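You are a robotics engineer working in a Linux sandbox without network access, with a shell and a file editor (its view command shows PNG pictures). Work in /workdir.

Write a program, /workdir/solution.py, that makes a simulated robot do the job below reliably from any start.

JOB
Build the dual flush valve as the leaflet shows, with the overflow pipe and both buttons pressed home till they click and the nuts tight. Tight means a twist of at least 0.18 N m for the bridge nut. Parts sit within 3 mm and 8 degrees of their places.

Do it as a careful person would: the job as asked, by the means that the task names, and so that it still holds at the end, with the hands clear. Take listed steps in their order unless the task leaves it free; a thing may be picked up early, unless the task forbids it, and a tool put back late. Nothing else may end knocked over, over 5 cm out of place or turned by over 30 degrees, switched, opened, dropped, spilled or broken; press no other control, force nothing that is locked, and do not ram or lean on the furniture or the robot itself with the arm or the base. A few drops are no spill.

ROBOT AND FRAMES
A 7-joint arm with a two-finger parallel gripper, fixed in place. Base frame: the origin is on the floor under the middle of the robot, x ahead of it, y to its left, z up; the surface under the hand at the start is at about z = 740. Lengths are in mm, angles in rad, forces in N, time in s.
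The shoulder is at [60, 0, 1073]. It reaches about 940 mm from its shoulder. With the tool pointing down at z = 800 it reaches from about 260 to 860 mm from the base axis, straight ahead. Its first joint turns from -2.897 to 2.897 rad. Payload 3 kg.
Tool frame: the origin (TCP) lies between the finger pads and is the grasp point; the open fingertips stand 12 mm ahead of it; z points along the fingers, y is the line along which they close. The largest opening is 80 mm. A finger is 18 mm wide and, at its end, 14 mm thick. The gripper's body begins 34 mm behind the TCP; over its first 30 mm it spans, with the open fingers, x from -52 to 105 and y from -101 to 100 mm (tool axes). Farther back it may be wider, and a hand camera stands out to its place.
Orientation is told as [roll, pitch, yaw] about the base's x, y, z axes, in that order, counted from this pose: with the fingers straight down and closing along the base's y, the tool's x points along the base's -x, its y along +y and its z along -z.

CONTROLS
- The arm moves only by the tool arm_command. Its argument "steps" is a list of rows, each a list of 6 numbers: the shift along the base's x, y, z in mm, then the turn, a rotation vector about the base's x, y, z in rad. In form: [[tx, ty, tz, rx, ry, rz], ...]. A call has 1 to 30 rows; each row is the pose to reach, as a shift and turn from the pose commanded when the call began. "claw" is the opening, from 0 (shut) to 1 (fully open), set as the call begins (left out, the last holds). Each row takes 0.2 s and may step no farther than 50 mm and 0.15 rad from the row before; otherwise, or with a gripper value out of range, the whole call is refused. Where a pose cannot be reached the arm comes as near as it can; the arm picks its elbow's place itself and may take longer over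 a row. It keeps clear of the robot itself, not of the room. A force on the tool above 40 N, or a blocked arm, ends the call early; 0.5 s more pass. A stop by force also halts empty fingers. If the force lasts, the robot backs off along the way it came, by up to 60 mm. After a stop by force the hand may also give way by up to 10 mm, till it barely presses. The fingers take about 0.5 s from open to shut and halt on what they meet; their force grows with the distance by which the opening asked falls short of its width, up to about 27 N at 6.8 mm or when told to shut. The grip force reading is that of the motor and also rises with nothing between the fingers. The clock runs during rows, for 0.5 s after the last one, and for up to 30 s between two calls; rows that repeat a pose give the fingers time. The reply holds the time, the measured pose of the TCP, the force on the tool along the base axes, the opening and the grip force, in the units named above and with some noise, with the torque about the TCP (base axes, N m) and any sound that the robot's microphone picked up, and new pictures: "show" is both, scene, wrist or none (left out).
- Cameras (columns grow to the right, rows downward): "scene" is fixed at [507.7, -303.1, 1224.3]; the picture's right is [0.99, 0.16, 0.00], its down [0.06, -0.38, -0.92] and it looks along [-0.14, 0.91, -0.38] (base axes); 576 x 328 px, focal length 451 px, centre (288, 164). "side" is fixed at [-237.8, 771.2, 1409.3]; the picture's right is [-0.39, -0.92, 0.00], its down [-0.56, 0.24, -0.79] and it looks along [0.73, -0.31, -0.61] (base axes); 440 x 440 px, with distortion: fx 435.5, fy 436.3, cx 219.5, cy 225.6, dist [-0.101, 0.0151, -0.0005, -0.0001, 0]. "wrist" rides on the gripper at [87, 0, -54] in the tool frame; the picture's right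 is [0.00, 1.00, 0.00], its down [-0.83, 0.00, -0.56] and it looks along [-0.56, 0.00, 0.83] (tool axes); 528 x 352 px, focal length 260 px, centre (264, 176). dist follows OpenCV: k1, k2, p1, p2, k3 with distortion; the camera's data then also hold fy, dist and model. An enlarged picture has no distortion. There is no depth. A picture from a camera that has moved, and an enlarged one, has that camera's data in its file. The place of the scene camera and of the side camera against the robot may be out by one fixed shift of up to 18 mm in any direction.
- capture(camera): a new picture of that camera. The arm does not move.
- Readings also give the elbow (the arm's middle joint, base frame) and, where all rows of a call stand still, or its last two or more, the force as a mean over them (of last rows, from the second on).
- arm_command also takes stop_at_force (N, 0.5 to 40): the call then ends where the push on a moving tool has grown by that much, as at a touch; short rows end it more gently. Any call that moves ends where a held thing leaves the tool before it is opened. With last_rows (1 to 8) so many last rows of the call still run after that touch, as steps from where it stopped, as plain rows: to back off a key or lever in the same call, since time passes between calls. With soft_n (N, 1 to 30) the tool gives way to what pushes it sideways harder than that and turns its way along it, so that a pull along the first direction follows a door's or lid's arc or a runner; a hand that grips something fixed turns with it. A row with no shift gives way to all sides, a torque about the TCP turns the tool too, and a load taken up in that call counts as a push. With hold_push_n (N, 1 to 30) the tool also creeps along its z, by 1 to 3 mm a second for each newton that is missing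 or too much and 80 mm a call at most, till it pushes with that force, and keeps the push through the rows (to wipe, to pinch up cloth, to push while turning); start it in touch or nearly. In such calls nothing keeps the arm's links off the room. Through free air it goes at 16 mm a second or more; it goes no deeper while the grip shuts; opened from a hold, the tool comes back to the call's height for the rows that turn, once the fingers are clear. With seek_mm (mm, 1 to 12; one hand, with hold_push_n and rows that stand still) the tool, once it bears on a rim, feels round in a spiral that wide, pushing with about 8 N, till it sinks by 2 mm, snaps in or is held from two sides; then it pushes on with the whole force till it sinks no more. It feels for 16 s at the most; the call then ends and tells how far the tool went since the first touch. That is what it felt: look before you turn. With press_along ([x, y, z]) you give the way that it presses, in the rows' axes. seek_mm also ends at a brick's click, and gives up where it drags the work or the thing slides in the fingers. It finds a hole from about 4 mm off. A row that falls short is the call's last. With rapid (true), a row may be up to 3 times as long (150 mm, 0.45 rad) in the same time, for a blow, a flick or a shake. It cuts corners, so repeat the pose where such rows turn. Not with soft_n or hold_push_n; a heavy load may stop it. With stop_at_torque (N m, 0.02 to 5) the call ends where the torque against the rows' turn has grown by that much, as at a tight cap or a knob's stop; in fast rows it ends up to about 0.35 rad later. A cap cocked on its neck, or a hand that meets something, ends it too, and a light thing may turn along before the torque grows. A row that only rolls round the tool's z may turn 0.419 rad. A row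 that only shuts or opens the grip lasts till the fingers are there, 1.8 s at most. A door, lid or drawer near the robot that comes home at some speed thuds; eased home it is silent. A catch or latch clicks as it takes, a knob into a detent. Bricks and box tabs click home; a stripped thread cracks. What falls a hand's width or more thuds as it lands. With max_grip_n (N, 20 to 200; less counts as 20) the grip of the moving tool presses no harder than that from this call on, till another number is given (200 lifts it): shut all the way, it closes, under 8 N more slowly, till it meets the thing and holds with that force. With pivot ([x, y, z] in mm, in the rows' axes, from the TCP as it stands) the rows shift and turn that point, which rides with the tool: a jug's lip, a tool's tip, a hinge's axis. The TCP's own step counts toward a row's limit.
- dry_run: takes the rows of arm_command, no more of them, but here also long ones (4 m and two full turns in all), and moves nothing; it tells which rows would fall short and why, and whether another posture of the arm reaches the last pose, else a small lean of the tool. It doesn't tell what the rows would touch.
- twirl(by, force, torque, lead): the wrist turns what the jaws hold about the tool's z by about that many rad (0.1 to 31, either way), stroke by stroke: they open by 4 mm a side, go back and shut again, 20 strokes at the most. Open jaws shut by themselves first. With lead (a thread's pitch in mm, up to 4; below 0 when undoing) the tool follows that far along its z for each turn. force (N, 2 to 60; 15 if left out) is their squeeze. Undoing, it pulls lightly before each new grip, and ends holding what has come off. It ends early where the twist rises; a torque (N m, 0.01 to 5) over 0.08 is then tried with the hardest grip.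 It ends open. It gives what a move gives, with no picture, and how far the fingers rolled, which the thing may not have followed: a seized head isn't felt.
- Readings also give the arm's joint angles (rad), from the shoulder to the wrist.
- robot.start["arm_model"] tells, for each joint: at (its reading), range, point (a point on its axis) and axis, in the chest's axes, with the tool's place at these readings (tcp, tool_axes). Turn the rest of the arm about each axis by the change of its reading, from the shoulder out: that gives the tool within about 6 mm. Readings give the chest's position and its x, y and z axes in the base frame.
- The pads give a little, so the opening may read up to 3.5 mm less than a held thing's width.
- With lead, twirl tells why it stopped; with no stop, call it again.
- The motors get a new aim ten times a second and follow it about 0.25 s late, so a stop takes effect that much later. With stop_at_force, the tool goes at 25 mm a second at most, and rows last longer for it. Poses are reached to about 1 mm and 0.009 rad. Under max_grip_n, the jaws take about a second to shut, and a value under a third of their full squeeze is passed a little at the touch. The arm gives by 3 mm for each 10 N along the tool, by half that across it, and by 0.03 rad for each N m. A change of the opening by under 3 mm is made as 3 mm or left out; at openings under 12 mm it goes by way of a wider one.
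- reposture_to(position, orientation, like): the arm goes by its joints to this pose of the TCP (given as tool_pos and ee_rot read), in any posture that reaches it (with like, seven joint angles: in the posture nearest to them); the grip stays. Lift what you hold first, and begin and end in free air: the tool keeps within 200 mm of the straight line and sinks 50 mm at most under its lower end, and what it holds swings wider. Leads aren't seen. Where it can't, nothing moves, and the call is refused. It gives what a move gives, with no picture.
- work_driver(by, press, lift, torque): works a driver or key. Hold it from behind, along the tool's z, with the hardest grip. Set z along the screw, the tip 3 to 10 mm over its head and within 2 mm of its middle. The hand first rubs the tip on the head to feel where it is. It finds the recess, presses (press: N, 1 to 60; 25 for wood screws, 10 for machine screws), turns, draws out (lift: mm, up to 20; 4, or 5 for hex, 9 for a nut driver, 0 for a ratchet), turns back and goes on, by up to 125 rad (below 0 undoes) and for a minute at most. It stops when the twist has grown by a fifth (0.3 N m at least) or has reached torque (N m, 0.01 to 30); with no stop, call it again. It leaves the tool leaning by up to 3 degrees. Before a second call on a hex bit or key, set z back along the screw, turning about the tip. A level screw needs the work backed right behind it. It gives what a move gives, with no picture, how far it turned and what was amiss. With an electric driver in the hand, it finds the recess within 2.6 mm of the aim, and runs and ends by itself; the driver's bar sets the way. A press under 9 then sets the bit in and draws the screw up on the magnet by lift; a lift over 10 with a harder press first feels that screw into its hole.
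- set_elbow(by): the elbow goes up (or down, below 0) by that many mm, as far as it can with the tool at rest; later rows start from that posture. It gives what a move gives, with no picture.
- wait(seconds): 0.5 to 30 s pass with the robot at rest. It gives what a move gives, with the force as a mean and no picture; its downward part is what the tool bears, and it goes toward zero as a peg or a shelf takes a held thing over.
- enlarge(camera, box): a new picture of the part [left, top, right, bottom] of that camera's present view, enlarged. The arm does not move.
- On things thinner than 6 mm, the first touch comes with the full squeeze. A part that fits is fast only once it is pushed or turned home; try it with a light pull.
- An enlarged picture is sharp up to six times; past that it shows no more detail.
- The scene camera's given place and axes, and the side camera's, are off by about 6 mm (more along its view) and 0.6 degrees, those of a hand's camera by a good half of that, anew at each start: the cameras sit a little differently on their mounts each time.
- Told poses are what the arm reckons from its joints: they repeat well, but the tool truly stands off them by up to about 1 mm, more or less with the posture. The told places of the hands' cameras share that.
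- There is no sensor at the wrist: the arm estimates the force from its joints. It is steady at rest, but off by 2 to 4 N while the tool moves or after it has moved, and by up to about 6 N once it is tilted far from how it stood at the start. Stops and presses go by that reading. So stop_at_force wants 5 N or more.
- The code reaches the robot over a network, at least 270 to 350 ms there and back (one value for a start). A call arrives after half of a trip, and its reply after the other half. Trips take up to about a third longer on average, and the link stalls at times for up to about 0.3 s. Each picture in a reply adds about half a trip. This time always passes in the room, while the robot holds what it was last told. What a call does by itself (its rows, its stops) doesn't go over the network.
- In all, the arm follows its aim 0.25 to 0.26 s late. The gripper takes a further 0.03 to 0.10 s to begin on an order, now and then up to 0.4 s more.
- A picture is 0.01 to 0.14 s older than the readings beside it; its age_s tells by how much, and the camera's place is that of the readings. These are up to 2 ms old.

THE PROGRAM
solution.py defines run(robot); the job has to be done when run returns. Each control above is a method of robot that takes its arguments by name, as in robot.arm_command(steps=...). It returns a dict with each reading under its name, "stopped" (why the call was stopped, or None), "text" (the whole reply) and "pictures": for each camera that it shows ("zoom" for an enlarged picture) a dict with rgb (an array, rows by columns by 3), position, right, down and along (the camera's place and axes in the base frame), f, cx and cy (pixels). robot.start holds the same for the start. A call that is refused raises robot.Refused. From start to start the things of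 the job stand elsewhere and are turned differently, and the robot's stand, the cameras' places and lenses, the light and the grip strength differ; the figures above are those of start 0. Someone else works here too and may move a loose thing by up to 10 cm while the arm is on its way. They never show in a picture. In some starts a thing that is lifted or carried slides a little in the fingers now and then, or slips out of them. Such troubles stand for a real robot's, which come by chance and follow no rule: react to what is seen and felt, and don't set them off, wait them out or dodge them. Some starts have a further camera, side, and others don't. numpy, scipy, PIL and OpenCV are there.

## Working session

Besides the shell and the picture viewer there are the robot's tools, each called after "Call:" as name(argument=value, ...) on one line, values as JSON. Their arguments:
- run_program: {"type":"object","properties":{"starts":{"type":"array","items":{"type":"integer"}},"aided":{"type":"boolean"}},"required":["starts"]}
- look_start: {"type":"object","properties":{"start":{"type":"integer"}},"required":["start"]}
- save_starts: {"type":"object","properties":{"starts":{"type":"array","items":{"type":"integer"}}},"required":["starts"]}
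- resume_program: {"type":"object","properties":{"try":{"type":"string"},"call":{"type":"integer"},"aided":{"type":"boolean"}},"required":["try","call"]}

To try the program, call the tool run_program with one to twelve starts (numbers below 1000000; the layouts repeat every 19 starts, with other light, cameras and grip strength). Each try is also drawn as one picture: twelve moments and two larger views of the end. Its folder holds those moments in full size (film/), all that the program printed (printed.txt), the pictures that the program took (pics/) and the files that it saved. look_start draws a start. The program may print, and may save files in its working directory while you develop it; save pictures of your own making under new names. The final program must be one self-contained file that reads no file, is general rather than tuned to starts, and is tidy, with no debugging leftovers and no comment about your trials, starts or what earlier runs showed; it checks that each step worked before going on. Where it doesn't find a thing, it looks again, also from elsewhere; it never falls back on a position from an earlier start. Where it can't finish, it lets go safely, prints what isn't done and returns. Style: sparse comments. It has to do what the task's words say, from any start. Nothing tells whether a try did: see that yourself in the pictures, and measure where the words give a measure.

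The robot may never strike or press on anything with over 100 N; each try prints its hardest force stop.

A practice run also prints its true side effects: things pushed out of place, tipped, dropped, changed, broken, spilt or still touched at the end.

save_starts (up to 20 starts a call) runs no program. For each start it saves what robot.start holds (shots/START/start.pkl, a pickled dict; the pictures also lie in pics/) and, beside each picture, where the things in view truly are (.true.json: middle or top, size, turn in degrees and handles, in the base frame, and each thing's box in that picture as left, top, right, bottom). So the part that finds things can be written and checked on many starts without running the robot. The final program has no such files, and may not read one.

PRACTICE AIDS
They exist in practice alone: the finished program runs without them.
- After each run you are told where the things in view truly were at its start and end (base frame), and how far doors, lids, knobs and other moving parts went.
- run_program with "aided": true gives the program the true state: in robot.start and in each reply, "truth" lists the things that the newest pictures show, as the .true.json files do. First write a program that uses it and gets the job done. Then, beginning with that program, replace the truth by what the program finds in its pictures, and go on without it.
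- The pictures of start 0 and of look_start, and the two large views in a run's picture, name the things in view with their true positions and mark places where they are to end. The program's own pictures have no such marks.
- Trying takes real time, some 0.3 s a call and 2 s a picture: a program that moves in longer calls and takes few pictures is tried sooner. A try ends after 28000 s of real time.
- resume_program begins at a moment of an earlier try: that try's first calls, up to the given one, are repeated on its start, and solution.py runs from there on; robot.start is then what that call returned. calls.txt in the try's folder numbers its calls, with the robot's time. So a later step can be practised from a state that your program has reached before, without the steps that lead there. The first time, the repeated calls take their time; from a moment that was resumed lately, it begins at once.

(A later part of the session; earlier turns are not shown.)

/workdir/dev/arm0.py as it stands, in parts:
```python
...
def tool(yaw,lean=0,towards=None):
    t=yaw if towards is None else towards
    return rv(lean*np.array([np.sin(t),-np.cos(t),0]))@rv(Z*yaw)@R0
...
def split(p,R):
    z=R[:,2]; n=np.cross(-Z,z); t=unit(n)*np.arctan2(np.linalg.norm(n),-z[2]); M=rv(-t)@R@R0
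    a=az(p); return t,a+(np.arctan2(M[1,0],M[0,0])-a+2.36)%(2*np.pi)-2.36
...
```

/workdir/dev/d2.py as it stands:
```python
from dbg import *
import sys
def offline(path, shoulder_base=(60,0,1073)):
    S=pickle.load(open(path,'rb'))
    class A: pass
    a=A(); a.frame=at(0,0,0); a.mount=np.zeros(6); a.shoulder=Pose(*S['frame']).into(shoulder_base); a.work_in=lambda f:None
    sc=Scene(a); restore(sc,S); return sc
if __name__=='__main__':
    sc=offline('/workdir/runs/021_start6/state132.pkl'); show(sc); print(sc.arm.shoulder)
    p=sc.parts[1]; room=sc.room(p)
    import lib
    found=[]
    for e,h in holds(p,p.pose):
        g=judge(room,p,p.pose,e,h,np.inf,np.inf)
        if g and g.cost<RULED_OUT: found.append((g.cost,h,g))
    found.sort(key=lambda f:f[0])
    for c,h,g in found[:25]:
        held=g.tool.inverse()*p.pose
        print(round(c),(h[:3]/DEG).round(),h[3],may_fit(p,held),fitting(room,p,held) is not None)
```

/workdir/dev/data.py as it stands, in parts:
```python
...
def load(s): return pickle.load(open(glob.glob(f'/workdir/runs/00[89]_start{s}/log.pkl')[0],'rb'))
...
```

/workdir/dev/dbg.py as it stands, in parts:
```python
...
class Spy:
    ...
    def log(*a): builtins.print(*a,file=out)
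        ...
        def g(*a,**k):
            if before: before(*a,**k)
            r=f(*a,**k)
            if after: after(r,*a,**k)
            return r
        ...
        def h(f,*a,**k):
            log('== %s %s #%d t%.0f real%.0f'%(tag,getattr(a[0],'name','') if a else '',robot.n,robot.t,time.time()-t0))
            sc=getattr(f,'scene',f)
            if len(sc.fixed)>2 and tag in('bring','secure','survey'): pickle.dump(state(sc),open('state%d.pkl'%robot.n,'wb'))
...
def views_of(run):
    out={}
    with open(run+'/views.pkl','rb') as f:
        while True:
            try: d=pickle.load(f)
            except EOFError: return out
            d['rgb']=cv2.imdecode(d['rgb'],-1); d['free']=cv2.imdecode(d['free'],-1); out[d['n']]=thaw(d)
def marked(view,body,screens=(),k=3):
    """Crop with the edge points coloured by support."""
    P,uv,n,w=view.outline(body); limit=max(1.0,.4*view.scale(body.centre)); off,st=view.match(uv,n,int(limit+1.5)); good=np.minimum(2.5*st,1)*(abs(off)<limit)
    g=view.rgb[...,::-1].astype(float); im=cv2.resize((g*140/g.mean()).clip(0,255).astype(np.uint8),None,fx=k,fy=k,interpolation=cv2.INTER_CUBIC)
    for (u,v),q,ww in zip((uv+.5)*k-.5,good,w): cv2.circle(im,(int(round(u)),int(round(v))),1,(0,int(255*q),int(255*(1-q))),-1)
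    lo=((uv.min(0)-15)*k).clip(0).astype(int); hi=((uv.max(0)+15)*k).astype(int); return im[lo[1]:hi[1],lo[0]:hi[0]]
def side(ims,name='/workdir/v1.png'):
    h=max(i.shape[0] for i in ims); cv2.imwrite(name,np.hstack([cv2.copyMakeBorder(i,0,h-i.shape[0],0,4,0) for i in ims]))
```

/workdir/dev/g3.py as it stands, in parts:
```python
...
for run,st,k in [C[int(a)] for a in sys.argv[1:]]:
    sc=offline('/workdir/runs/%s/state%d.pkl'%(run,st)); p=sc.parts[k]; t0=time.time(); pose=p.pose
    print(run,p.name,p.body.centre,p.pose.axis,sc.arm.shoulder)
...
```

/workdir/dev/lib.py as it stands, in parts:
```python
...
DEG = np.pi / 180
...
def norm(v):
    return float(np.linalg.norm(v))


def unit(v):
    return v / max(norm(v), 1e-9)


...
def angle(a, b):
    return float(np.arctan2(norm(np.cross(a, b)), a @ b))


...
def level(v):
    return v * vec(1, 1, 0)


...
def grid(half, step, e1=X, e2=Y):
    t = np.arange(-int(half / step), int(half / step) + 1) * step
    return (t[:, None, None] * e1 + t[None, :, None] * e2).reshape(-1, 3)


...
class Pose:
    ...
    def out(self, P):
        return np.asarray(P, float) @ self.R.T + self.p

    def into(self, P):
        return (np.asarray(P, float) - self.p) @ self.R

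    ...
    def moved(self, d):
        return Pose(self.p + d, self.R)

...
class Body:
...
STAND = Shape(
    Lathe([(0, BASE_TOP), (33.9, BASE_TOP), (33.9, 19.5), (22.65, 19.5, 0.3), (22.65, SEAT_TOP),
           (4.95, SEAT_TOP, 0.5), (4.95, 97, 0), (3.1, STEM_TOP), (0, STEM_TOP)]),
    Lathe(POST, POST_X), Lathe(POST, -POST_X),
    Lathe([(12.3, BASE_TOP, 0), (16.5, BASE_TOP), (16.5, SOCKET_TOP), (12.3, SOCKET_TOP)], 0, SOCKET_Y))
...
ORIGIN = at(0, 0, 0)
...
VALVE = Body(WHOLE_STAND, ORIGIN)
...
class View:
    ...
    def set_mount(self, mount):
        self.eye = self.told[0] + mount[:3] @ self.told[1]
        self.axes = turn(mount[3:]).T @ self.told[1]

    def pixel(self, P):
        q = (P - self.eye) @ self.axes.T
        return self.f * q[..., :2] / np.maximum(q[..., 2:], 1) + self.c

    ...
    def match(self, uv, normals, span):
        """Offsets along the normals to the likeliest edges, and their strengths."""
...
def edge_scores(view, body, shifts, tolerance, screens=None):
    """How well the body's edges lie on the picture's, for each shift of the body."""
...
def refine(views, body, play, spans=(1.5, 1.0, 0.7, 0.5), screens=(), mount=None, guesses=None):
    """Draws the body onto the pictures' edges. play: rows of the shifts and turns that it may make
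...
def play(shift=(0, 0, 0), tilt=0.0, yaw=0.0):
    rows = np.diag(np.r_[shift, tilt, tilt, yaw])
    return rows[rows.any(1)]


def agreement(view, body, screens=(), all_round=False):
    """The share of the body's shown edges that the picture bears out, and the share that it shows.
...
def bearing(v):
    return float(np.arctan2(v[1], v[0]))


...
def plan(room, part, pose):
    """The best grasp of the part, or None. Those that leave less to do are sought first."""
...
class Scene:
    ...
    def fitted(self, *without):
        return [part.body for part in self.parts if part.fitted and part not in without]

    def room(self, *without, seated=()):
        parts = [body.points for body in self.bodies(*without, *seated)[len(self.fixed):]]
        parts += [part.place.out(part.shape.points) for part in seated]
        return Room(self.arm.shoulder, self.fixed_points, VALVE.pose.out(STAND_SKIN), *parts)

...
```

View /workdir/runs/040_start503/film.png

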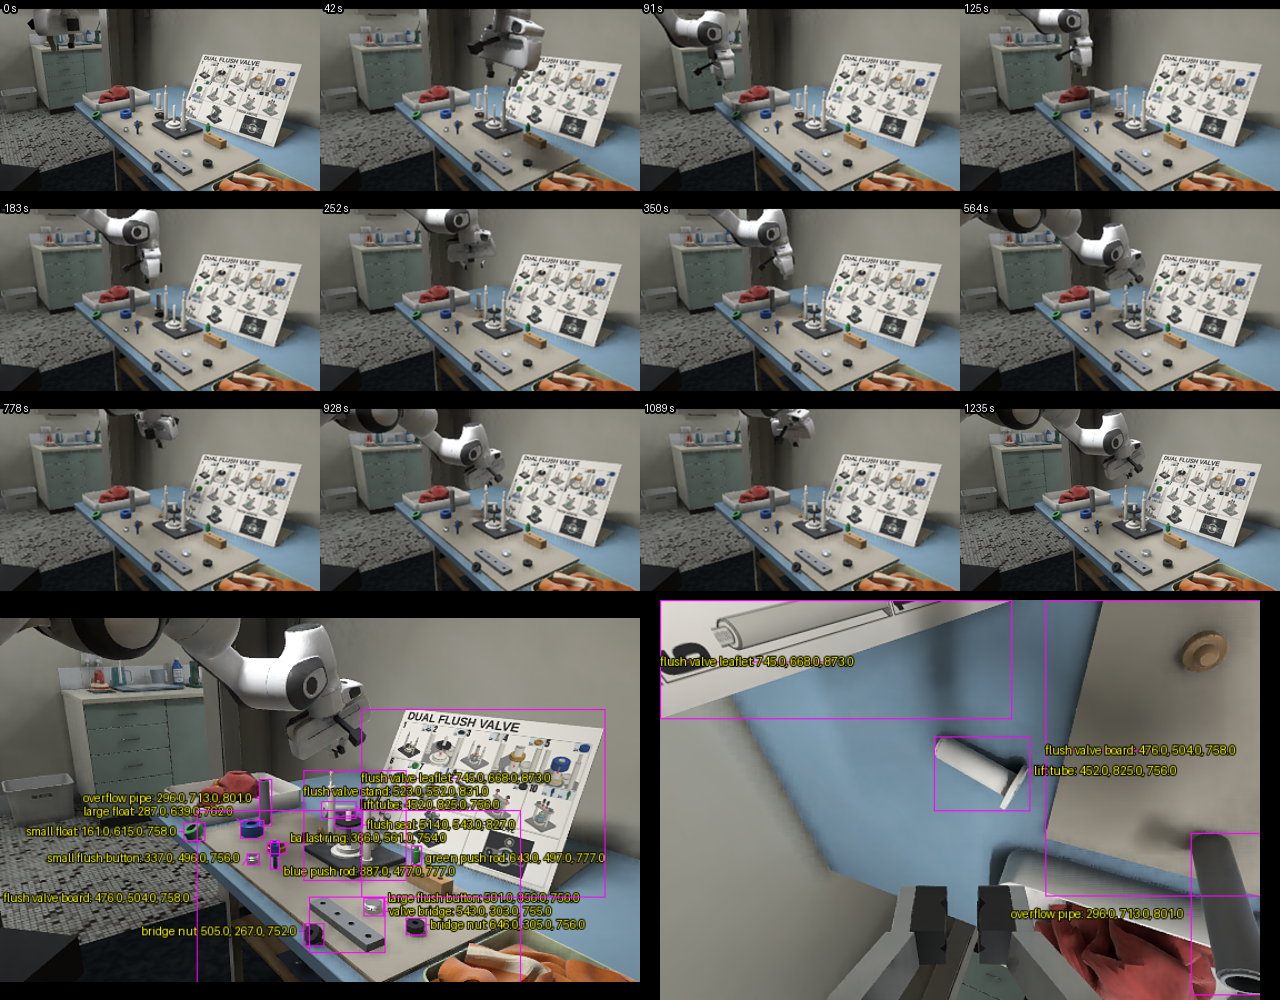

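```bash
cd /workdir/dev; export OMP_NUM_THREADS=1 OPENBLAS_NUM_THREADS=1; cat > r3.py <<'E'
from d2 import *
for n in sys.argv[1:]:
    sc=offline('/workdir/runs/040_start503/state%s.pkl'%n); p=sc.parts[1]; room=sc.room(p); sh=sc.arm.shoulder
    print(n,'shoulder',sh,'foot',p.pose.p,'axis',p.pose.axis,'r foot %.0f'%norm(p.pose.p-sh),'out',unit(level(p.pose.p-sh)))
    for s in (0,10,20,30,40):
        t0=time.time(); g=plan(room,p,p.pose.moved(-s*unit(level(p.pose.axis))))
        print('  shift',s,g and ('cost %.0f lean %.0f'%(g.cost,angle(g.tool.axis,-Z)/DEG),p.pose.moved(-s*unit(level(p.pose.axis))).into(g.tool.p).round()),'%.0fs'%(time.time()-t0),flush=True)
E
(python r3.py 249 > /tmp/a.txt & python r3.py 433 > /tmp/b.txt; wait); cat /tmp/a.txt /tmp/b.txt; grep -v wander ../runs/040_start500/log.txt | sed -n '/bring ballast/,/bring large float/p' | cut -c1-200;  grep -v wander ../runs/040_start505/log.txt | grep -B8 -A14 Setback | cut -c1-200
```

```text
249 shoulder [  61.94 -706.15  323.55] foot [-236.69  111.66   11.61] axis [ 0.07  0.99 -0.12] r foot 925 out [-0.34  0.94 -0.  ]
  shift 0 None 49s
  shift 10 None 44s
  shift 20 ('cost 263 lean 34', array([ 1., -7., 21.])) 8s
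  shift 30 ('cost 199 lean 33', array([ 1., -6., 26.])) 8s
  shift 40 ('cost 189 lean 30', array([ 0., -5., 29.])) 8s
433 shoulder [  61.94 -706.15  323.55] foot [-254.93  116.41   11.55] axis [ 0.28  0.95 -0.12] r foot 935 out [-0.36  0.93 -0.  ]
  shift 0 None 53s
  shift 10 None 48s
  shift 20 None 49s
  shift 30 ('cost 300 lean 33', array([ 2., -8., 21.])) 48s
  shift 40 ('cost 215 lean 33', array([ -0., -10.,  21.])) 8s
== bring ballast ring #296 t460 real545
  again ballast ring (array([-49.5, -99.6,   5.7]), 0)
  take lean0 pitch0 cost25 w52 True
  #311 arm_command ['stop_at_force'] F [-1.4, -0.2, 1.2] w 0.0 ['stopped in row 8: the held thing left the tool; the commanded pose is now the measured one']
Setback: the ballast ring didn't come along.
== survey  #314 t494 real568
Setback: the stand doesn't show where it was.
== survey  #362 t540 real604
  stand [0.13 0.23 0.17 0.54 0.5  0.  ] [-0.52 -0.03] -0.009
    id ballast ring [411, 413] 0.69 [-51. -99.   6.] 0
  again ballast ring (array([-50.6, -99.3,   5.7]), 0)
    id small float [417, 419] 0.66 [-194.  -72.   10.] 0
  again small float (array([-193.7,  -71.7,    9.7]), 0)
  again left bridge nut (array([300.5,  28.2,   7.5]), 0)
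    id right bridge nut [428, 431] 0.68 [247.  23.   7.] 0
  again right bridge nut (array([246.7,  22.9,   7.4]), 0)
    id blue push rod [436, 439] 0.63 [   8. -194.   28.] 0
  again blue push rod (array([   8.3, -194.1,   27.9]), 0)
  again small button (array([260.4, -80.1,   7.4]), 0)
  again large button (array([172.8,   3.1,   6.8]), 0)
  missing [] tilted []
== bring ballast ring #451 t650 real689
    id ballast ring [454, 456] 0.69 [-51. -99.   5.] 0
  again ballast ring (array([-50.6, -99.1,   5.3]), 0)
  take lean0 pitch0 cost27 w52 True
  held 0.63 [ 0.12  0.97 -0.52] [-0.01 -0.01  0.  ]
  held 0.68 [-0.12 -0.21  0.13] [ 0.01 -0.    0.  ]
  stand [0.82] [-0.31 -0.9 ] -0.001
  push 7 True [ 0.91 -0.64 -1.45] [-2.32 -1.08 -0.5 ]
  push 7 True [ 0.03  0.14 -1.19] [-1.41 -0.72  2.9 ]
== secure ballast ring #495 t711 real754
  stand [0.67 0.68] [-0.05  0.01] 0.000
  guide 0.57 [0.76 0.31 0.31] tilt 0
== bring large float #502 t721 real762
== secure lift tube #253 t391 real487
  stand [0.76 0.74] [-0.18  0.13] 0.001
  guide 0.78 [-0.15  0.88 -0.27] tilt 0
== bring ballast ring #264 t403 real497
  again ballast ring (array([-123.4,  -72.1,    5.4]), 0)
  take lean0 pitch0 cost25 w52 True
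  held 0.69 [ 0.03 -0.38  0.16] [-0.   -0.01  0.  ]
  #280 arm_command ['stop_at_force'] F [0.1, 1.9, 0.9] w 0.0 ['stopped in row 11: the held thing left the tool; the commanded pose is now the measured one']
Setback: the arm stopped on its way (stopped in row 11: the held thing left the tool).
== survey  #284 t440 real526
  straightened #302 () [0.529, 0.248, 0.005, 1.861, 0.005, 1.21, -0.518] [ 255. -145.  265.]
  stand [0.21 0.26 0.28 0.32 0.65 0.55] [0.04 0.21] 0.006
  again ballast ring (array([-123.7,  -68.5,    5.5]), 0)
    id right bridge nut [340, 343] 0.68 [-114.   93.    4.] 44
  again right bridge nut (array([-114. ,   92.9,    3.7]), 45)
    id green push rod [347, 350] 0.69 [280. -94.  28.] 0
  again green push rod (array([279.8, -94.2,  27.7]), 0)
  again blue push rod (array([140.7, -95.5,  27.6]), 0)
  again small button (array([244. , -42.2,   7.3]), 0)
  again large button (array([260.5,  65.7,   7.4]), 0)
  missing [] tilted [('small float', 22), ('right bridge nut', 45)]
== bring ballast ring #372 t548 real603
  again ballast ring (array([-123.6,  -68.7,    5.7]), 0)
--
  stand [0.72 0.76] [0.03 0.24] -0.000
  guide 0.65 [ 0.69 -0.03  0.12] tilt 1
== bring small float #472 t696 real771
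    id small float [475, 477] 0.77 [-240. -201.    9.] 22
  again small float (array([-240.1, -200.5,    8.5]), 22)
  take lean22 pitch0 cost42 w56 True
  held 0.56 [ 0.32 -0.24 -0.05] [-0.02 -0.01  0.  ]
  #490 arm_command [] F [-0.2, 0.1, 0.6] w 0.0 ['heard: thud', 'stopped in row 14: the held thing left the tool; the commanded pose is now the measured one']
Setback: the arm stopped on its way (stopped in row 14: the held thing left the tool).
== survey  #494 t747 real811
  stand [0.36 0.75 0.38 0.61 0.5  0.  ] [-0.26  0.29] -0.003
  again small float None
  again blue push rod (array([140.6, -95.7,  27.7]), 0)
    id small float pan 0.60 [-124.  -51.    9.] 0
    id small float [553, 555] 0.72 [-124.  -51.   10.] 0
  missing [] tilted [('right bridge nut', 45)]
== bring small float #555 t815 real862
  again small float (array([-123.8,  -51.4,    9.9]), 0)
  take lean0 pitch0 cost21 w56 True
  held 0.69 [ 0.03 -0.48  0.15] [-0.  0.  0.]
  held 0.61 [ 0.07 -0.25  0.  ] [-0. -0.  0.]
  stand [0.79] [0.26 0.3 ] -0.001
  push 7 True [ 0.15  0.23 -0.79] [-0.   -0.28  3.6 ]
--
  push 7 True [-0.08  0.38  0.48] [-0.28  0.28  3.7 ]
  push 7 True [-0.21 -0.55  0.25] [0.64 0.21 4.7 ]
== secure blue push rod #961 t1862 real2567
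  stand [0.74 0.66] [-0.45 -0.36] -0.002
  guide 0.72 [-0.51  0.47  0.78] tilt 0
== bring small button #973 t1875 real2577
  again small button (array([243.9, -42. ,   7.1]), 0)
  take lean0 pitch0 cost21 w36 True
Setback: the small button isn't where it was.
== survey  #985 t1902 real2595
  straightened #1015 () [0.688, 0.459, -0.002, 1.576, -0.003, 0.75, -3.067] [187.  38. 309.]
  stand [0.59 0.75 0.65 0.31 0.35 0.24] [-1.18 -0.5 ] -0.007
  again small button None
    id small button pan 0.44 [277.   6.   6.] 0
    id small button [1046, 1049] 0.82 [278.   4.   7.] 0
  missing [] tilted []
== bring small button #1049 t1976 real2656
  again small button (array([277.8,   4.4,   6.8]), 0)
  take lean0 pitch0 cost24 w36 True
  held 0.86 [-0.05 -0.37  0.67] [ 0.  0. -0.]
  held 0.82 [-0.08 -0.32 -0.21] [0.01 0.   0.  ]
  stand [0.82] [-0.22  0.18] -0.002
  push 7 False [-0.3   0.44  4.04] [ 1.13  0.14 10.1 ]
```

```bash
cd /workdir/dev; export OMP_NUM_THREADS=1 OPENBLAS_NUM_THREADS=1; cat > r4.py <<'E'
from d2 import *
ims=[]
for run,st in (('040_start500',314),('040_start505',284),('040_start503',175)):
    V=views_of('/workdir/runs/'+run); sc=offline('/workdir/runs/%s/state%d.pkl'%(run,st))
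    print(run,sc.arm.mount*[1,1,1,1000,1000,1000],sc.arm.shoulder)
    for n,v in V.items():
        if v.rgb.shape[1]<1000 or n>st+110: continue
        stand=Body(STAND,VALVE.pose); scr=sc.fitted() if n>st else []
        sh=grid(8,.5,*v.axes[:2]); s=edge_scores(v,stand,sh,1,scr); b=Body(STAND,stand.pose.moved(sh[s.argmax()]))
        b=refine([v],b,np.c_[v.axes*[[2],[2],[2]],np.zeros((3,3))],(1.5,1,.7),scr)
        print('  ',n,'agree %.2f shown %.2f'%agreement(v,stand,scr),'-> %.2f'%agreement(v,b,scr)[0],'shift cam',v.axes@(b.centre-stand.centre),'px',v.pixel(stand.centre).round(),'eye',v.eye.round())
        if run.endswith('500') and st<n<st+30: ims.append(marked(v,stand,scr,k=2))
side(ims)
E
python r4.py; grep -n "wander\|straightened" ../runs/040_start500/log.txt | head -30
```

```text
040_start500 [-3.41  0.65  0.04  1.71 -9.75  9.45] [ 118.57 -704.99  325.15]
   21 agree 0.16 shown 0.85 -> 0.83 shift cam [-0.77 -1.4  -1.28] px [237. 506.] eye [-217. -219.  330.]
   29 agree 0.29 shown 0.84 -> 0.75 shift cam [-0.97  0.12 -0.19] px [555. 544.] eye [   3. -218.  330.]
   37 agree 0.15 shown 0.71 -> 0.82 shift cam [-1.27  1.32  0.67] px [884. 534.] eye [ 223. -219.  329.]
   45 agree 0.17 shown 1.00 -> 0.75 shift cam [-0.51 -1.34 -0.53] px [257. 415.] eye [197. 100. 389.]
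   53 agree 0.76 shown 1.00 -> 0.78 shift cam [0.01 0.17 0.54] px [615. 353.] eye [ -4. 100. 389.]
   61 agree 0.19 shown 0.71 -> 0.80 shift cam [0.7  1.66 1.3 ] px [1061.  293.] eye [-203.  100.  390.]
   322 agree 0.18 shown 0.74 -> 0.85 shift cam [-0.4  -1.64 -1.35] px [189. 466.] eye [-157. -218.  329.]
   330 agree 0.33 shown 0.41 -> 0.77 shift cam [-1.04 -0.4  -0.76] px [526. 555.] eye [  63. -218.  329.]
   337 agree 0.15 shown 0.54 -> 0.71 shift cam [-1.86  0.94  0.06] px [809. 578.] eye [ 283. -218.  329.]
   345 agree 0.12 shown 0.68 -> 0.70 shift cam [ 0.22 -2.02 -1.93] px [102. 407.] eye [256.  99. 389.]
   352 agree 0.58 shown 0.81 -> 0.79 shift cam [ 0.01 -0.69 -0.23] px [425. 356.] eye [ 57.  99. 389.]
   360 agree 0.32 shown 0.81 -> 0.73 shift cam [-0.19  0.85  0.89] px [805. 385.] eye [-144.   99.  390.]
   370 agree 0.14 shown 0.62 -> 0.78 shift cam [-1.1  -1.52 -1.07] px [297. 542.] eye [-277. -220.  329.]
   378 agree 0.32 shown 0.48 -> 0.78 shift cam [-1.06  0.15 -0.35] px [581. 539.] eye [ -57. -219.  329.]
   385 agree 0.16 shown 0.64 -> 0.82 shift cam [-0.77  1.62  1.04] px [943. 484.] eye [ 163. -220.  329.]
   392 agree 0.38 shown 0.81 -> 0.73 shift cam [-0.61 -0.71  0.07] px [456. 420.] eye [136. 102. 389.]
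   400 agree 0.42 shown 0.80 -> 0.74 shift cam [0.53 0.67 1.28] px [820. 284.] eye [-64. 101. 390.]
   407 agree 0.00 shown 0.00 -> 0.00 shift cam [-8. -8. -0.] px [1445.   35.] eye [-258.   87.  390.]
040_start505 [-2.94  2.6  -6.76  0.28  2.77 -4.21] [ 109.05 -706.59  323.75]
   21 agree 0.22 shown 0.85 -> 0.85 shift cam [1.05 0.02 0.73] px [233. 496.] eye [-218. -220.  337.]
   28 agree 0.41 shown 0.87 -> 0.78 shift cam [ 0.79 -0.32  0.25] px [544. 536.] eye [   3. -220.  336.]
   35 agree 0.25 shown 0.72 -> 0.84 shift cam [ 0.57 -0.59 -0.78] px [865. 527.] eye [ 223. -220.  336.]
   42 agree 0.35 shown 0.99 -> 0.79 shift cam [0.5  0.83 0.57] px [251. 407.] eye [197.  99. 396.]
   49 agree 0.60 shown 1.00 -> 0.80 shift cam [ 0.62 -0.12  0.45] px [603. 349.] eye [ -2.  99. 396.]
   57 agree 0.24 shown 0.77 -> 0.84 shift cam [-0.01 -0.93 -0.7 ] px [1036.  301.] eye [-202.   99.  397.]
   291 agree 0.22 shown 0.75 -> 0.86 shift cam [0.91 0.55 0.51] px [184. 456.] eye [-157. -219.  337.]
   297 agree 0.39 shown 0.36 -> 0.76 shift cam [ 0.93  0.09 -1.19] px [516. 545.] eye [  63. -219.  337.]
   307 agree 0.33 shown 0.56 -> 0.76 shift cam [ 0.52 -0.52 -1.24] px [796. 569.] eye [ 284. -218.  337.]
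   316 agree 0.31 shown 0.69 -> 0.75 shift cam [ 1.66  0.8  -0.37] px [108. 401.] eye [257.  99. 396.]
   323 agree 0.56 shown 0.81 -> 0.80 shift cam [0.5  0.19 0.53] px [415. 349.] eye [ 57.  98. 396.]
   330 agree 0.50 shown 0.81 -> 0.75 shift cam [ 0.42 -0.67  0.42] px [786. 383.] eye [-143.   99.  397.]
040_start503 [-1.07  1.98  3.96 -4.08  1.06  2.19] [  61.94 -706.15  323.55]
   21 agree 0.81 shown 0.84 -> 0.83 shift cam [ 0.26  0.24 -0.4 ] px [216. 505.] eye [-219. -216.  327.]
   28 agree 0.67 shown 0.85 -> 0.74 shift cam [-0.09  0.61 -0.55] px [538. 540.] eye [   1. -216.  326.]
   35 agree 0.83 shown 0.78 -> 0.84 shift cam [-0.28 -0.03 -0.53] px [863. 522.] eye [ 221. -217.  326.]
   44 agree 0.70 shown 1.00 -> 0.75 shift cam [ 0.05 -0.21  0.38] px [228. 411.] eye [198.  97. 386.]
   52 agree 0.73 shown 1.00 -> 0.79 shift cam [-0.09 -0.42  0.57] px [596. 352.] eye [ -2.  96. 386.]
   60 agree 0.80 shown 0.76 -> 0.83 shift cam [-0.39 -0.21 -0.02] px [1041.  298.] eye [-202.   97.  386.]
   183 agree 0.67 shown 0.78 -> 0.77 shift cam [-0.08  0.55  0.06] px [160. 468.] eye [-160. -216.  327.]
   190 agree 0.73 shown 0.49 -> 0.74 shift cam [-0.23  0.18 -0.25] px [507. 547.] eye [  61. -216.  326.]
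   198 agree 0.70 shown 0.67 -> 0.71 shift cam [-0.07  0.1  -0.46] px [790. 562.] eye [ 280. -216.  326.]
   207 agree 0.59 shown 0.80 -> 0.63 shift cam [ 0.52 -0.32 -0.26] px [107. 427.] eye [258.  97. 385.]
   215 agree 0.72 shown 0.91 -> 0.73 shift cam [-0.08 -0.13  0.46] px [401. 351.] eye [ 59.  96. 386.]
   222 agree 0.64 shown 0.91 -> 0.65 shift cam [ 0.23 -0.19  0.36] px [782. 381.] eye [-141.   96.  386.]
   266 agree 0.75 shown 0.71 -> 0.78 shift cam [-0.06  0.45  0.08] px [277. 543.] eye [-277. -217.  326.]
   273 agree 0.68 shown 0.53 -> 0.73 shift cam [ 0.07  0.39 -0.34] px [565. 539.] eye [ -57. -217.  326.]
   280 agree 0.67 shown 0.75 -> 0.71 shift cam [ 0.17  0.12 -0.35] px [917. 476.] eye [ 163. -217.  326.]
8:  wander #78 [ 0.48  0.01 -0.47  0.    0.05 -0.   -0.04] q2 0.07 [ 245. -234.  173.] 
9:  wander #80 [ 0.44  0.01 -0.44  0.    0.05 -0.   -0.03] q2 0.07 [ 190. -223.  173.] 
18:  wander #106 [ 0.34  0.05 -0.44 -0.01  0.35  0.03 -0.19] q2 0.75 [265.  -5. 153.] 
21:  wander #111 [ 0.34  0.05 -0.42 -0.01  0.33  0.03 -0.18] q2 0.69 [214. -13. 152.] 
32:  wander #147 [ 0.41  0.03 -0.42 -0.    0.24  0.02 -0.16] q2 0.41 [ 224. -113.  153.] 
72:  wander #355 [-0.26  0.03  0.35 -0.01 -0.26  0.02  0.14] q2 0.61 [-140.   36.  311.] 
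80:  wander #425 [ 0.38  0.07 -0.5  -0.01  0.41  0.05 -0.21] q2 0.77 [265.  -3. 152.] 
82:  wander #430 [ 0.4   0.07 -0.5  -0.01  0.4   0.05 -0.22] q2 0.72 [213. -11. 152.] 
87:  wander #441 [ 0.35  0.03 -0.36 -0.    0.21  0.01 -0.14] q2 0.41 [ 279. -124.  152.] 
88:  wander #445 [ 0.52  0.06 -0.55 -0.01  0.32  0.03 -0.22] q2 0.44 [ 225. -112.  153.] 
144:  wander #660 [-0.28  0.04  0.4  -0.01 -0.34  0.03  0.16] q2 0.77 [  1.  69. 223.] 
162:  wander #732 [-0.27  0.03  0.36 -0.   -0.26  0.02  0.14] q2 0.70 [-56.   0. 202.] carry
170:  wander #758 [-0.28  0.03  0.37 -0.   -0.27  0.02  0.14] q2 0.70 [-57.  -1. 206.] 
179:  wander #772 [-0.35  0.04  0.43 -0.   -0.21  0.01  0.12] q2 0.48 [-20. -33. 307.] 
187:  wander #796 [-0.39  0.06  0.5  -0.01 -0.35  0.04  0.19] q2 0.67 [ 55.   0. 202.] carry
192:  wander #812 [-0.35  0.03  0.42 -0.   -0.18  0.01  0.11] q2 0.41 [ 86. -36. 307.] 
196:  wander #822 [-0.4   0.07  0.52 -0.01 -0.36  0.04  0.19] q2 0.67 [ 55.   0. 206.] 
214:  wander #887 [-0.45  0.06  0.55 -0.01 -0.32  0.03  0.18] q2 0.51 [ 11.  10. 297.] 
218:  wander #892 [-0.5   0.01  0.5   0.   -0.05 -0.    0.04] q2 0.06 [  44. -227.  172.] 
219:  wander #895 [-0.51  0.01  0.5   0.   -0.05  0.    0.03] q2 0.06 [ -10. -238.  172.] 
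223:  wander #900 [-0.45  0.03  0.42 -0.01 -0.3   0.02  0.21] q2 0.36 [   8. -194.   94.] 
225:  wander #909 [-0.34  0.05  0.44 -0.01 -0.3   0.03  0.16] q2 0.67 [ 17.  -0. 211.] carry
231:  wander #935 [-0.39  0.04  0.47 -0.   -0.21  0.01  0.13] q2 0.45 [ 49. -35. 292.] 
232:  wander #940 [-0.59  0.12  0.73 -0.02 -0.45  0.06  0.25] q2 0.55 [ 45.   9. 297.] 
239:  wander #952 [-0.35  0.04  0.37 -0.01 -0.37  0.04  0.24] q2 0.69 [260. -79.  64.] 
241:  wander #960 [-0.37  0.06  0.48 -0.01 -0.34  0.03  0.18] q2 0.68 [-18.  -1. 213.] carry
248:  wander #977 [-0.42  0.05  0.52 -0.   -0.23  0.02  0.13] q2 0.45 [ 16. -35. 323.] 
249:  wander #980 [-0.3   0.02  0.37 -0.   -0.16  0.01  0.09] q2 0.43 [-37. -44. 323.] 
253:  wander #985 [-0.33  0.04  0.38 -0.01 -0.28  0.02  0.17] q2 0.60 [197. -38. 151.] 
254:  wander #989 [-0.41  0.08  0.55 -0.02 -0.46  0.06  0.23] q2 0.81 [219.  12. 152.] 
```

```bash
cd /workdir/dev; export OMP_NUM_THREADS=1 OPENBLAS_NUM_THREADS=1; cat > r5.py <<'E'
from d2 import *
import glob,re
def reframe(views,frame,mount):
    for v in views: v.told=frame.into(v.told[0]),v.told[1]@frame.R; v.set_mount(mount)
def resid(v,stand,scr=()):
    b=refine([v],stand,np.c_[v.axes[:2]*2,np.zeros((2,3))],(3,2,1.2,.7),scr); return norm(b.centre-stand.centre)
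for run in sorted(glob.glob('/workdir/runs/03[346]_*')+glob.glob('/workdir/runs/040_*'))[int(sys.argv[1])::2]:
    try: V=views_of(run); L=open(run+'/log.txt').read().split('\n')
    except Exception: continue
    H=[(m[1],m[2],int(m[3])) for l in L for m in [re.match(r'== (\w+) (.*?) ?#(\d+)',l)] if m]
    n0=H[0][2]; S=pickle.load(open(run+'/state%d.pkl'%[h for h in H if h[0]=='bring'][0][2],'rb')); frame=Pose(*S['frame']); mount=S['mount'].copy()
    ns=sorted(V); orbit=[V[n] for n in ns if n<=n0][1:][-6:]; pans=[V[n] for n in ns if V[n].rgb.shape[1]>1000][:6]
    s1=[h[2] for h in H if h[0]=='secure'][0]; b1=[h[2] for h in H if h[0]=='bring' and h[2]>s1][0]
    hover=[V[[n for n in ns if n<s1][-1]]]; sec=[V[n] for n in ns if s1<n<=b1][::2]
    reframe(orbit,frame,mount); out=[]
    stand=Body(STAND,ORIGIN)
    for k in range(2):
        yaw=(bearing(frame.R[:,0])/DEG+22.5)%45-22.5
        out.append('yaw %+.1f z %+.1f orb %.2f pan %.2f/%.2f hov %.2f sec %.2f'%(yaw*DEG*1000,frame.p[2]-749,np.mean([resid(v,stand) for v in orbit]),np.mean([resid(v,stand) for v in pans]),np.mean([agreement(v,stand)[0] for v in pans]),resid(hover[0],stand),np.mean([resid(v,stand) for v in sec])))
        if k: break
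        old=mount.copy(); jig=refine(orbit+pans,stand,play((10,10,6),yaw=.1),(3,2,1.2,1,.7,.7),mount=mount).pose
        frame=frame*jig; reframe(orbit+pans+hover+sec,jig,mount)
    print(run[-12:],' | '.join(out),((mount-old)*[1,1,1,1e3,1e3,1e3]).round(1),flush=True)
E
(timeout 560 python r5.py 0 > /tmp/a.txt 2>&1 & timeout 560 python r5.py 1 > /tmp/b.txt 2>&1; wait); sort /tmp/a.txt /tmp/b.txt
```

```text
033_start200 yaw -1.0 z -0.3 orb 0.09 pan 0.21/0.80 hov 0.23 sec 0.25 | yaw -0.7 z -0.3 orb 0.09 pan 0.20/0.81 hov 0.22 sec 0.25 [-0.1  0.   0.   0.1  0.1  0.1]
033_start201 yaw -0.4 z -0.4 orb 0.09 pan 0.29/0.78 hov 0.17 sec 0.18 | yaw +0.6 z -0.3 orb 0.11 pan 0.19/0.81 hov 0.20 sec 0.22 [ 0.1 -0.1  0.1 -0.3 -0.2 -0.9]
033_start202 yaw -0.2 z +0.1 orb 0.13 pan 0.33/0.77 hov 0.18 sec 0.32 | yaw -1.2 z -0.1 orb 0.14 pan 0.20/0.80 hov 0.40 sec 0.33 [ 0.4 -0.1  0.3  0.1 -1.1  0.6]
033_start203 yaw -0.1 z +0.6 orb 0.15 pan 0.24/0.80 hov 0.12 sec 0.20 | yaw +0.3 z +0.5 orb 0.14 pan 0.18/0.81 hov 0.18 sec 0.23 [ 0.   0.  -0.1  0.2  0.  -0.4]
033_start204 yaw -0.5 z -0.3 orb 0.17 pan 0.24/0.77 hov 0.56 sec 0.28 | yaw +0.2 z -0.5 orb 0.18 pan 0.16/0.77 hov 0.70 sec 0.32 [ 0.2 -0.2  0.2 -0.1 -0.5 -0.2]
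033_start205 yaw -6.3 z -0.6 orb 0.17 pan 0.78/0.50 hov 0.44 sec 0.45 | yaw -2.0 z -0.8 orb 0.21 pan 0.23/0.79 hov 0.27 sec 0.37 [-0.8  0.1  0.1  0.6  2.7 -3.3]
033_start206 yaw -5.2 z -0.6 orb 0.11 pan 1.09/0.36 hov 0.60 sec 0.20 | yaw +0.6 z -0.8 orb 0.16 pan 0.13/0.80 hov 0.13 sec 0.04 [-0.8  0.1  0.   0.3  2.9 -5.2]
033_start207 yaw -0.4 z -0.5 orb 0.13 pan 0.13/0.81 hov 0.35 sec 0.24 | yaw -0.4 z -0.4 orb 0.15 pan 0.09/0.81 hov 0.33 sec 0.24 [-0.   0.1 -0.1  0.2  0.   0.3]
033_start208 yaw -2.9 z -0.5 orb 0.10 pan 0.50/0.66 hov 0.47 sec 0.28 | yaw +0.1 z -0.5 orb 0.12 pan 0.09/0.81 hov 0.28 sec 0.19 [-0.5 -0.  -0.  -0.   1.7 -2.4]
034_start300 yaw +4.1 z -0.2 orb 0.14 pan 0.69/0.52 hov 0.34 sec 0.35 | yaw +1.1 z -0.4 orb 0.14 pan 0.24/0.75 hov 0.32 sec 0.28 [ 0.4 -0.1 -0.3  0.  -1.4  3.1]
034_start301 yaw -1.8 z -0.1 orb 0.26 pan 0.43/0.66 hov 0.09 sec 0.31 | yaw +0.3 z -0.2 orb 0.20 pan 0.14/0.78 hov 0.17 sec 0.23 [-0.4  0.  -0.3 -0.1  1.6 -1.1]
034_start302 yaw +1.4 z +0.2 orb 0.11 pan 0.45/0.68 hov 0.40 sec 0.22 | yaw -0.6 z +0.1 orb 0.12 pan 0.13/0.80 hov 0.15 sec 0.18 [ 0.4 -0.1 -0.2 -0.2 -1.5  2. ]
034_start303 yaw +1.2 z -0.5 orb 0.13 pan 0.59/0.60 hov 0.34 sec 0.23 | yaw -1.1 z -0.1 orb 0.17 pan 0.26/0.76 hov 0.49 sec 0.29 [ 0.2  0.3  0.2  0.3 -0.9  2. ]
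034_start304 yaw +0.7 z -0.5 orb 0.14 pan 0.21/0.80 hov 0.33 sec 0.14 | yaw +0.2 z -0.2 orb 0.16 pan 0.16/0.80 hov 0.32 sec 0.15 [-0.   0.1 -0.3 -0.1  0.1  0.5]
034_start305 yaw -1.5 z -0.7 orb 0.15 pan 0.51/0.63 hov 0.09 sec 0.31 | yaw +0.2 z -0.9 orb 0.18 pan 0.18/0.78 hov 0.16 sec 0.30 [-0.5 -0.2 -0.3 -0.2  1.7 -1.3]
034_start306 yaw +2.2 z +0.7 orb 0.09 pan 0.72/0.59 hov 0.25 sec 0.22 | yaw +0.8 z +0.7 orb 0.12 pan 0.31/0.74 hov 0.41 sec 0.18 [ 0.1  0.  -0.7 -0.2 -0.3  2.2]
034_start307 yaw -0.6 z -1.6 orb 0.16 pan 0.28/0.79 hov 0.18 sec 0.05 | yaw -0.2 z -1.5 orb 0.19 pan 0.24/0.80 hov 0.14 sec 0.12 [-0.2  0.4 -0.1  0.8  0.6 -0.3]
036_start400 yaw -4.2 z -1.6 orb 0.11 pan 0.89/0.43 hov 0.40 sec 0.41 | yaw -0.6 z -1.3 orb 0.14 pan 0.26/0.79 hov 0.11 sec 0.24 [-0.7 -0.3 -0.3 -1.4  2.4 -3.5]
036_start401 yaw +2.1 z -0.3 orb 0.10 pan 0.39/0.68 hov 0.16 sec 0.12 | yaw +0.9 z -0.6 orb 0.11 pan 0.19/0.75 hov 0.29 sec 0.08 [-0.  -0.2 -0.1 -0.2 -0.1  1.4]
036_start402 yaw -1.2 z -0.2 orb 0.10 pan 0.32/0.75 hov 0.48 sec 0.23 | yaw +0.3 z -0.0 orb 0.12 pan 0.20/0.79 hov 0.29 sec 0.20 [-0.2  0.1 -0.3 -0.3  0.7 -1.3]
036_start404 yaw -0.1 z -0.5 orb 0.13 pan 0.23/0.80 hov 0.35 sec 0.05 | yaw -0.3 z -0.7 orb 0.14 pan 0.18/0.81 hov 0.32 sec 0.08 [ 0.1 -0.  -0.   0.3 -0.4  0.2]
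036_start405 yaw +3.3 z -0.4 orb 0.18 pan 0.68/0.53 hov 0.35 sec 0.26 | yaw -0.3 z -0.2 orb 0.21 pan 0.14/0.78 hov 0.14 sec 0.17 [ 0.7  0.1 -0.3 -0.3 -2.5  3.1]
036_start408 yaw +6.5 z -0.9 orb 0.16 pan 1.42/0.33 hov 0.89 sec 0.60 | yaw -1.6 z -0.9 orb 0.19 pan 0.27/0.81 hov 0.35 sec 0.40 [ 1.1 -0.  -0.1 -0.2 -3.8  7.1]
036_start409 yaw -1.8 z -0.2 orb 0.16 pan 0.28/0.79 hov 0.02 sec 0.29 | yaw -1.2 z -0.2 orb 0.16 pan 0.18/0.80 hov 0.03 sec 0.31 [-0.1  0.1 -0.3  0.3  0.1 -0.1]
036_start410 yaw +2.3 z -0.4 orb 0.15 pan 0.49/0.70 hov 0.20 sec 0.23 | yaw +0.5 z -0.6 orb 0.18 pan 0.27/0.78 hov 0.27 sec 0.22 [ 0.1 -0.2  0.1 -0.  -0.5  1.8]
040_start210 yaw +3.4 z +1.0 orb 0.08 pan 0.63/0.63 hov 0.39 sec 0.25 | yaw +0.9 z +0.6 orb 0.11 pan 0.27/0.80 hov 0.13 sec 0.30 [ 0.6 -0.3  0.2 -0.5 -2.   1.9]
040_start229 yaw -2.8 z -1.3 orb 0.13 pan 0.48/0.67 hov 0.24 sec 0.28 | yaw -0.8 z -0.9 orb 0.14 pan 0.23/0.77 hov 0.41 sec 0.22 [-0.4  0.3  0.1  0.4  1.5 -1.5]
040_start500 yaw -8.0 z -1.1 orb 0.18 pan 1.37/0.31 hov 0.56 sec 0.42 | yaw +0.0 z -1.0 orb 0.23 pan 0.14/0.79 hov 0.04 sec 0.26 [-1.1  0.1 -0.1 -0.2  3.7 -7. ]
040_start501 yaw +1.2 z +0.4 orb 0.18 pan 0.58/0.63 hov 0.70 sec 0.44 | yaw -1.2 z +0.4 orb 0.19 pan 0.20/0.80 hov 0.72 sec 0.38 [ 0.4 -0.2  0.5 -0.5 -1.5  2.1]
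040_start502 yaw -3.2 z -0.4 orb 0.13 pan 0.25/0.77 hov 0.28 sec 0.16 | yaw -2.0 z -0.2 orb 0.14 pan 0.17/0.79 hov 0.37 sec 0.18 [-0.2 -0.  -0.  -0.3  0.7 -0.7]
040_start503 yaw +0.4 z +0.4 orb 0.11 pan 0.28/0.78 hov 0.49 sec 0.24 | yaw +0.2 z +0.5 orb 0.11 pan 0.24/0.78 hov 0.45 sec 0.20 [ 0.   0.1 -0.2  0.4  0.   0.3]
040_start504 yaw +2.4 z +0.2 orb 0.15 pan 0.46/0.73 hov 0.07 sec 0.10 | yaw +0.9 z -0.1 orb 0.17 pan 0.18/0.82 hov 0.12 sec 0.12 [ 0.4 -0.1  0.2  0.4 -1.4  1.6]
040_start505 yaw +4.9 z +0.2 orb 0.15 pan 1.05/0.35 hov 0.81 sec 0.20 | yaw +0.6 z -0.1 orb 0.18 pan 0.41/0.75 hov 0.52 sec 0.19 [ 0.7 -0.2  0.2  0.  -2.5  4.1]
```

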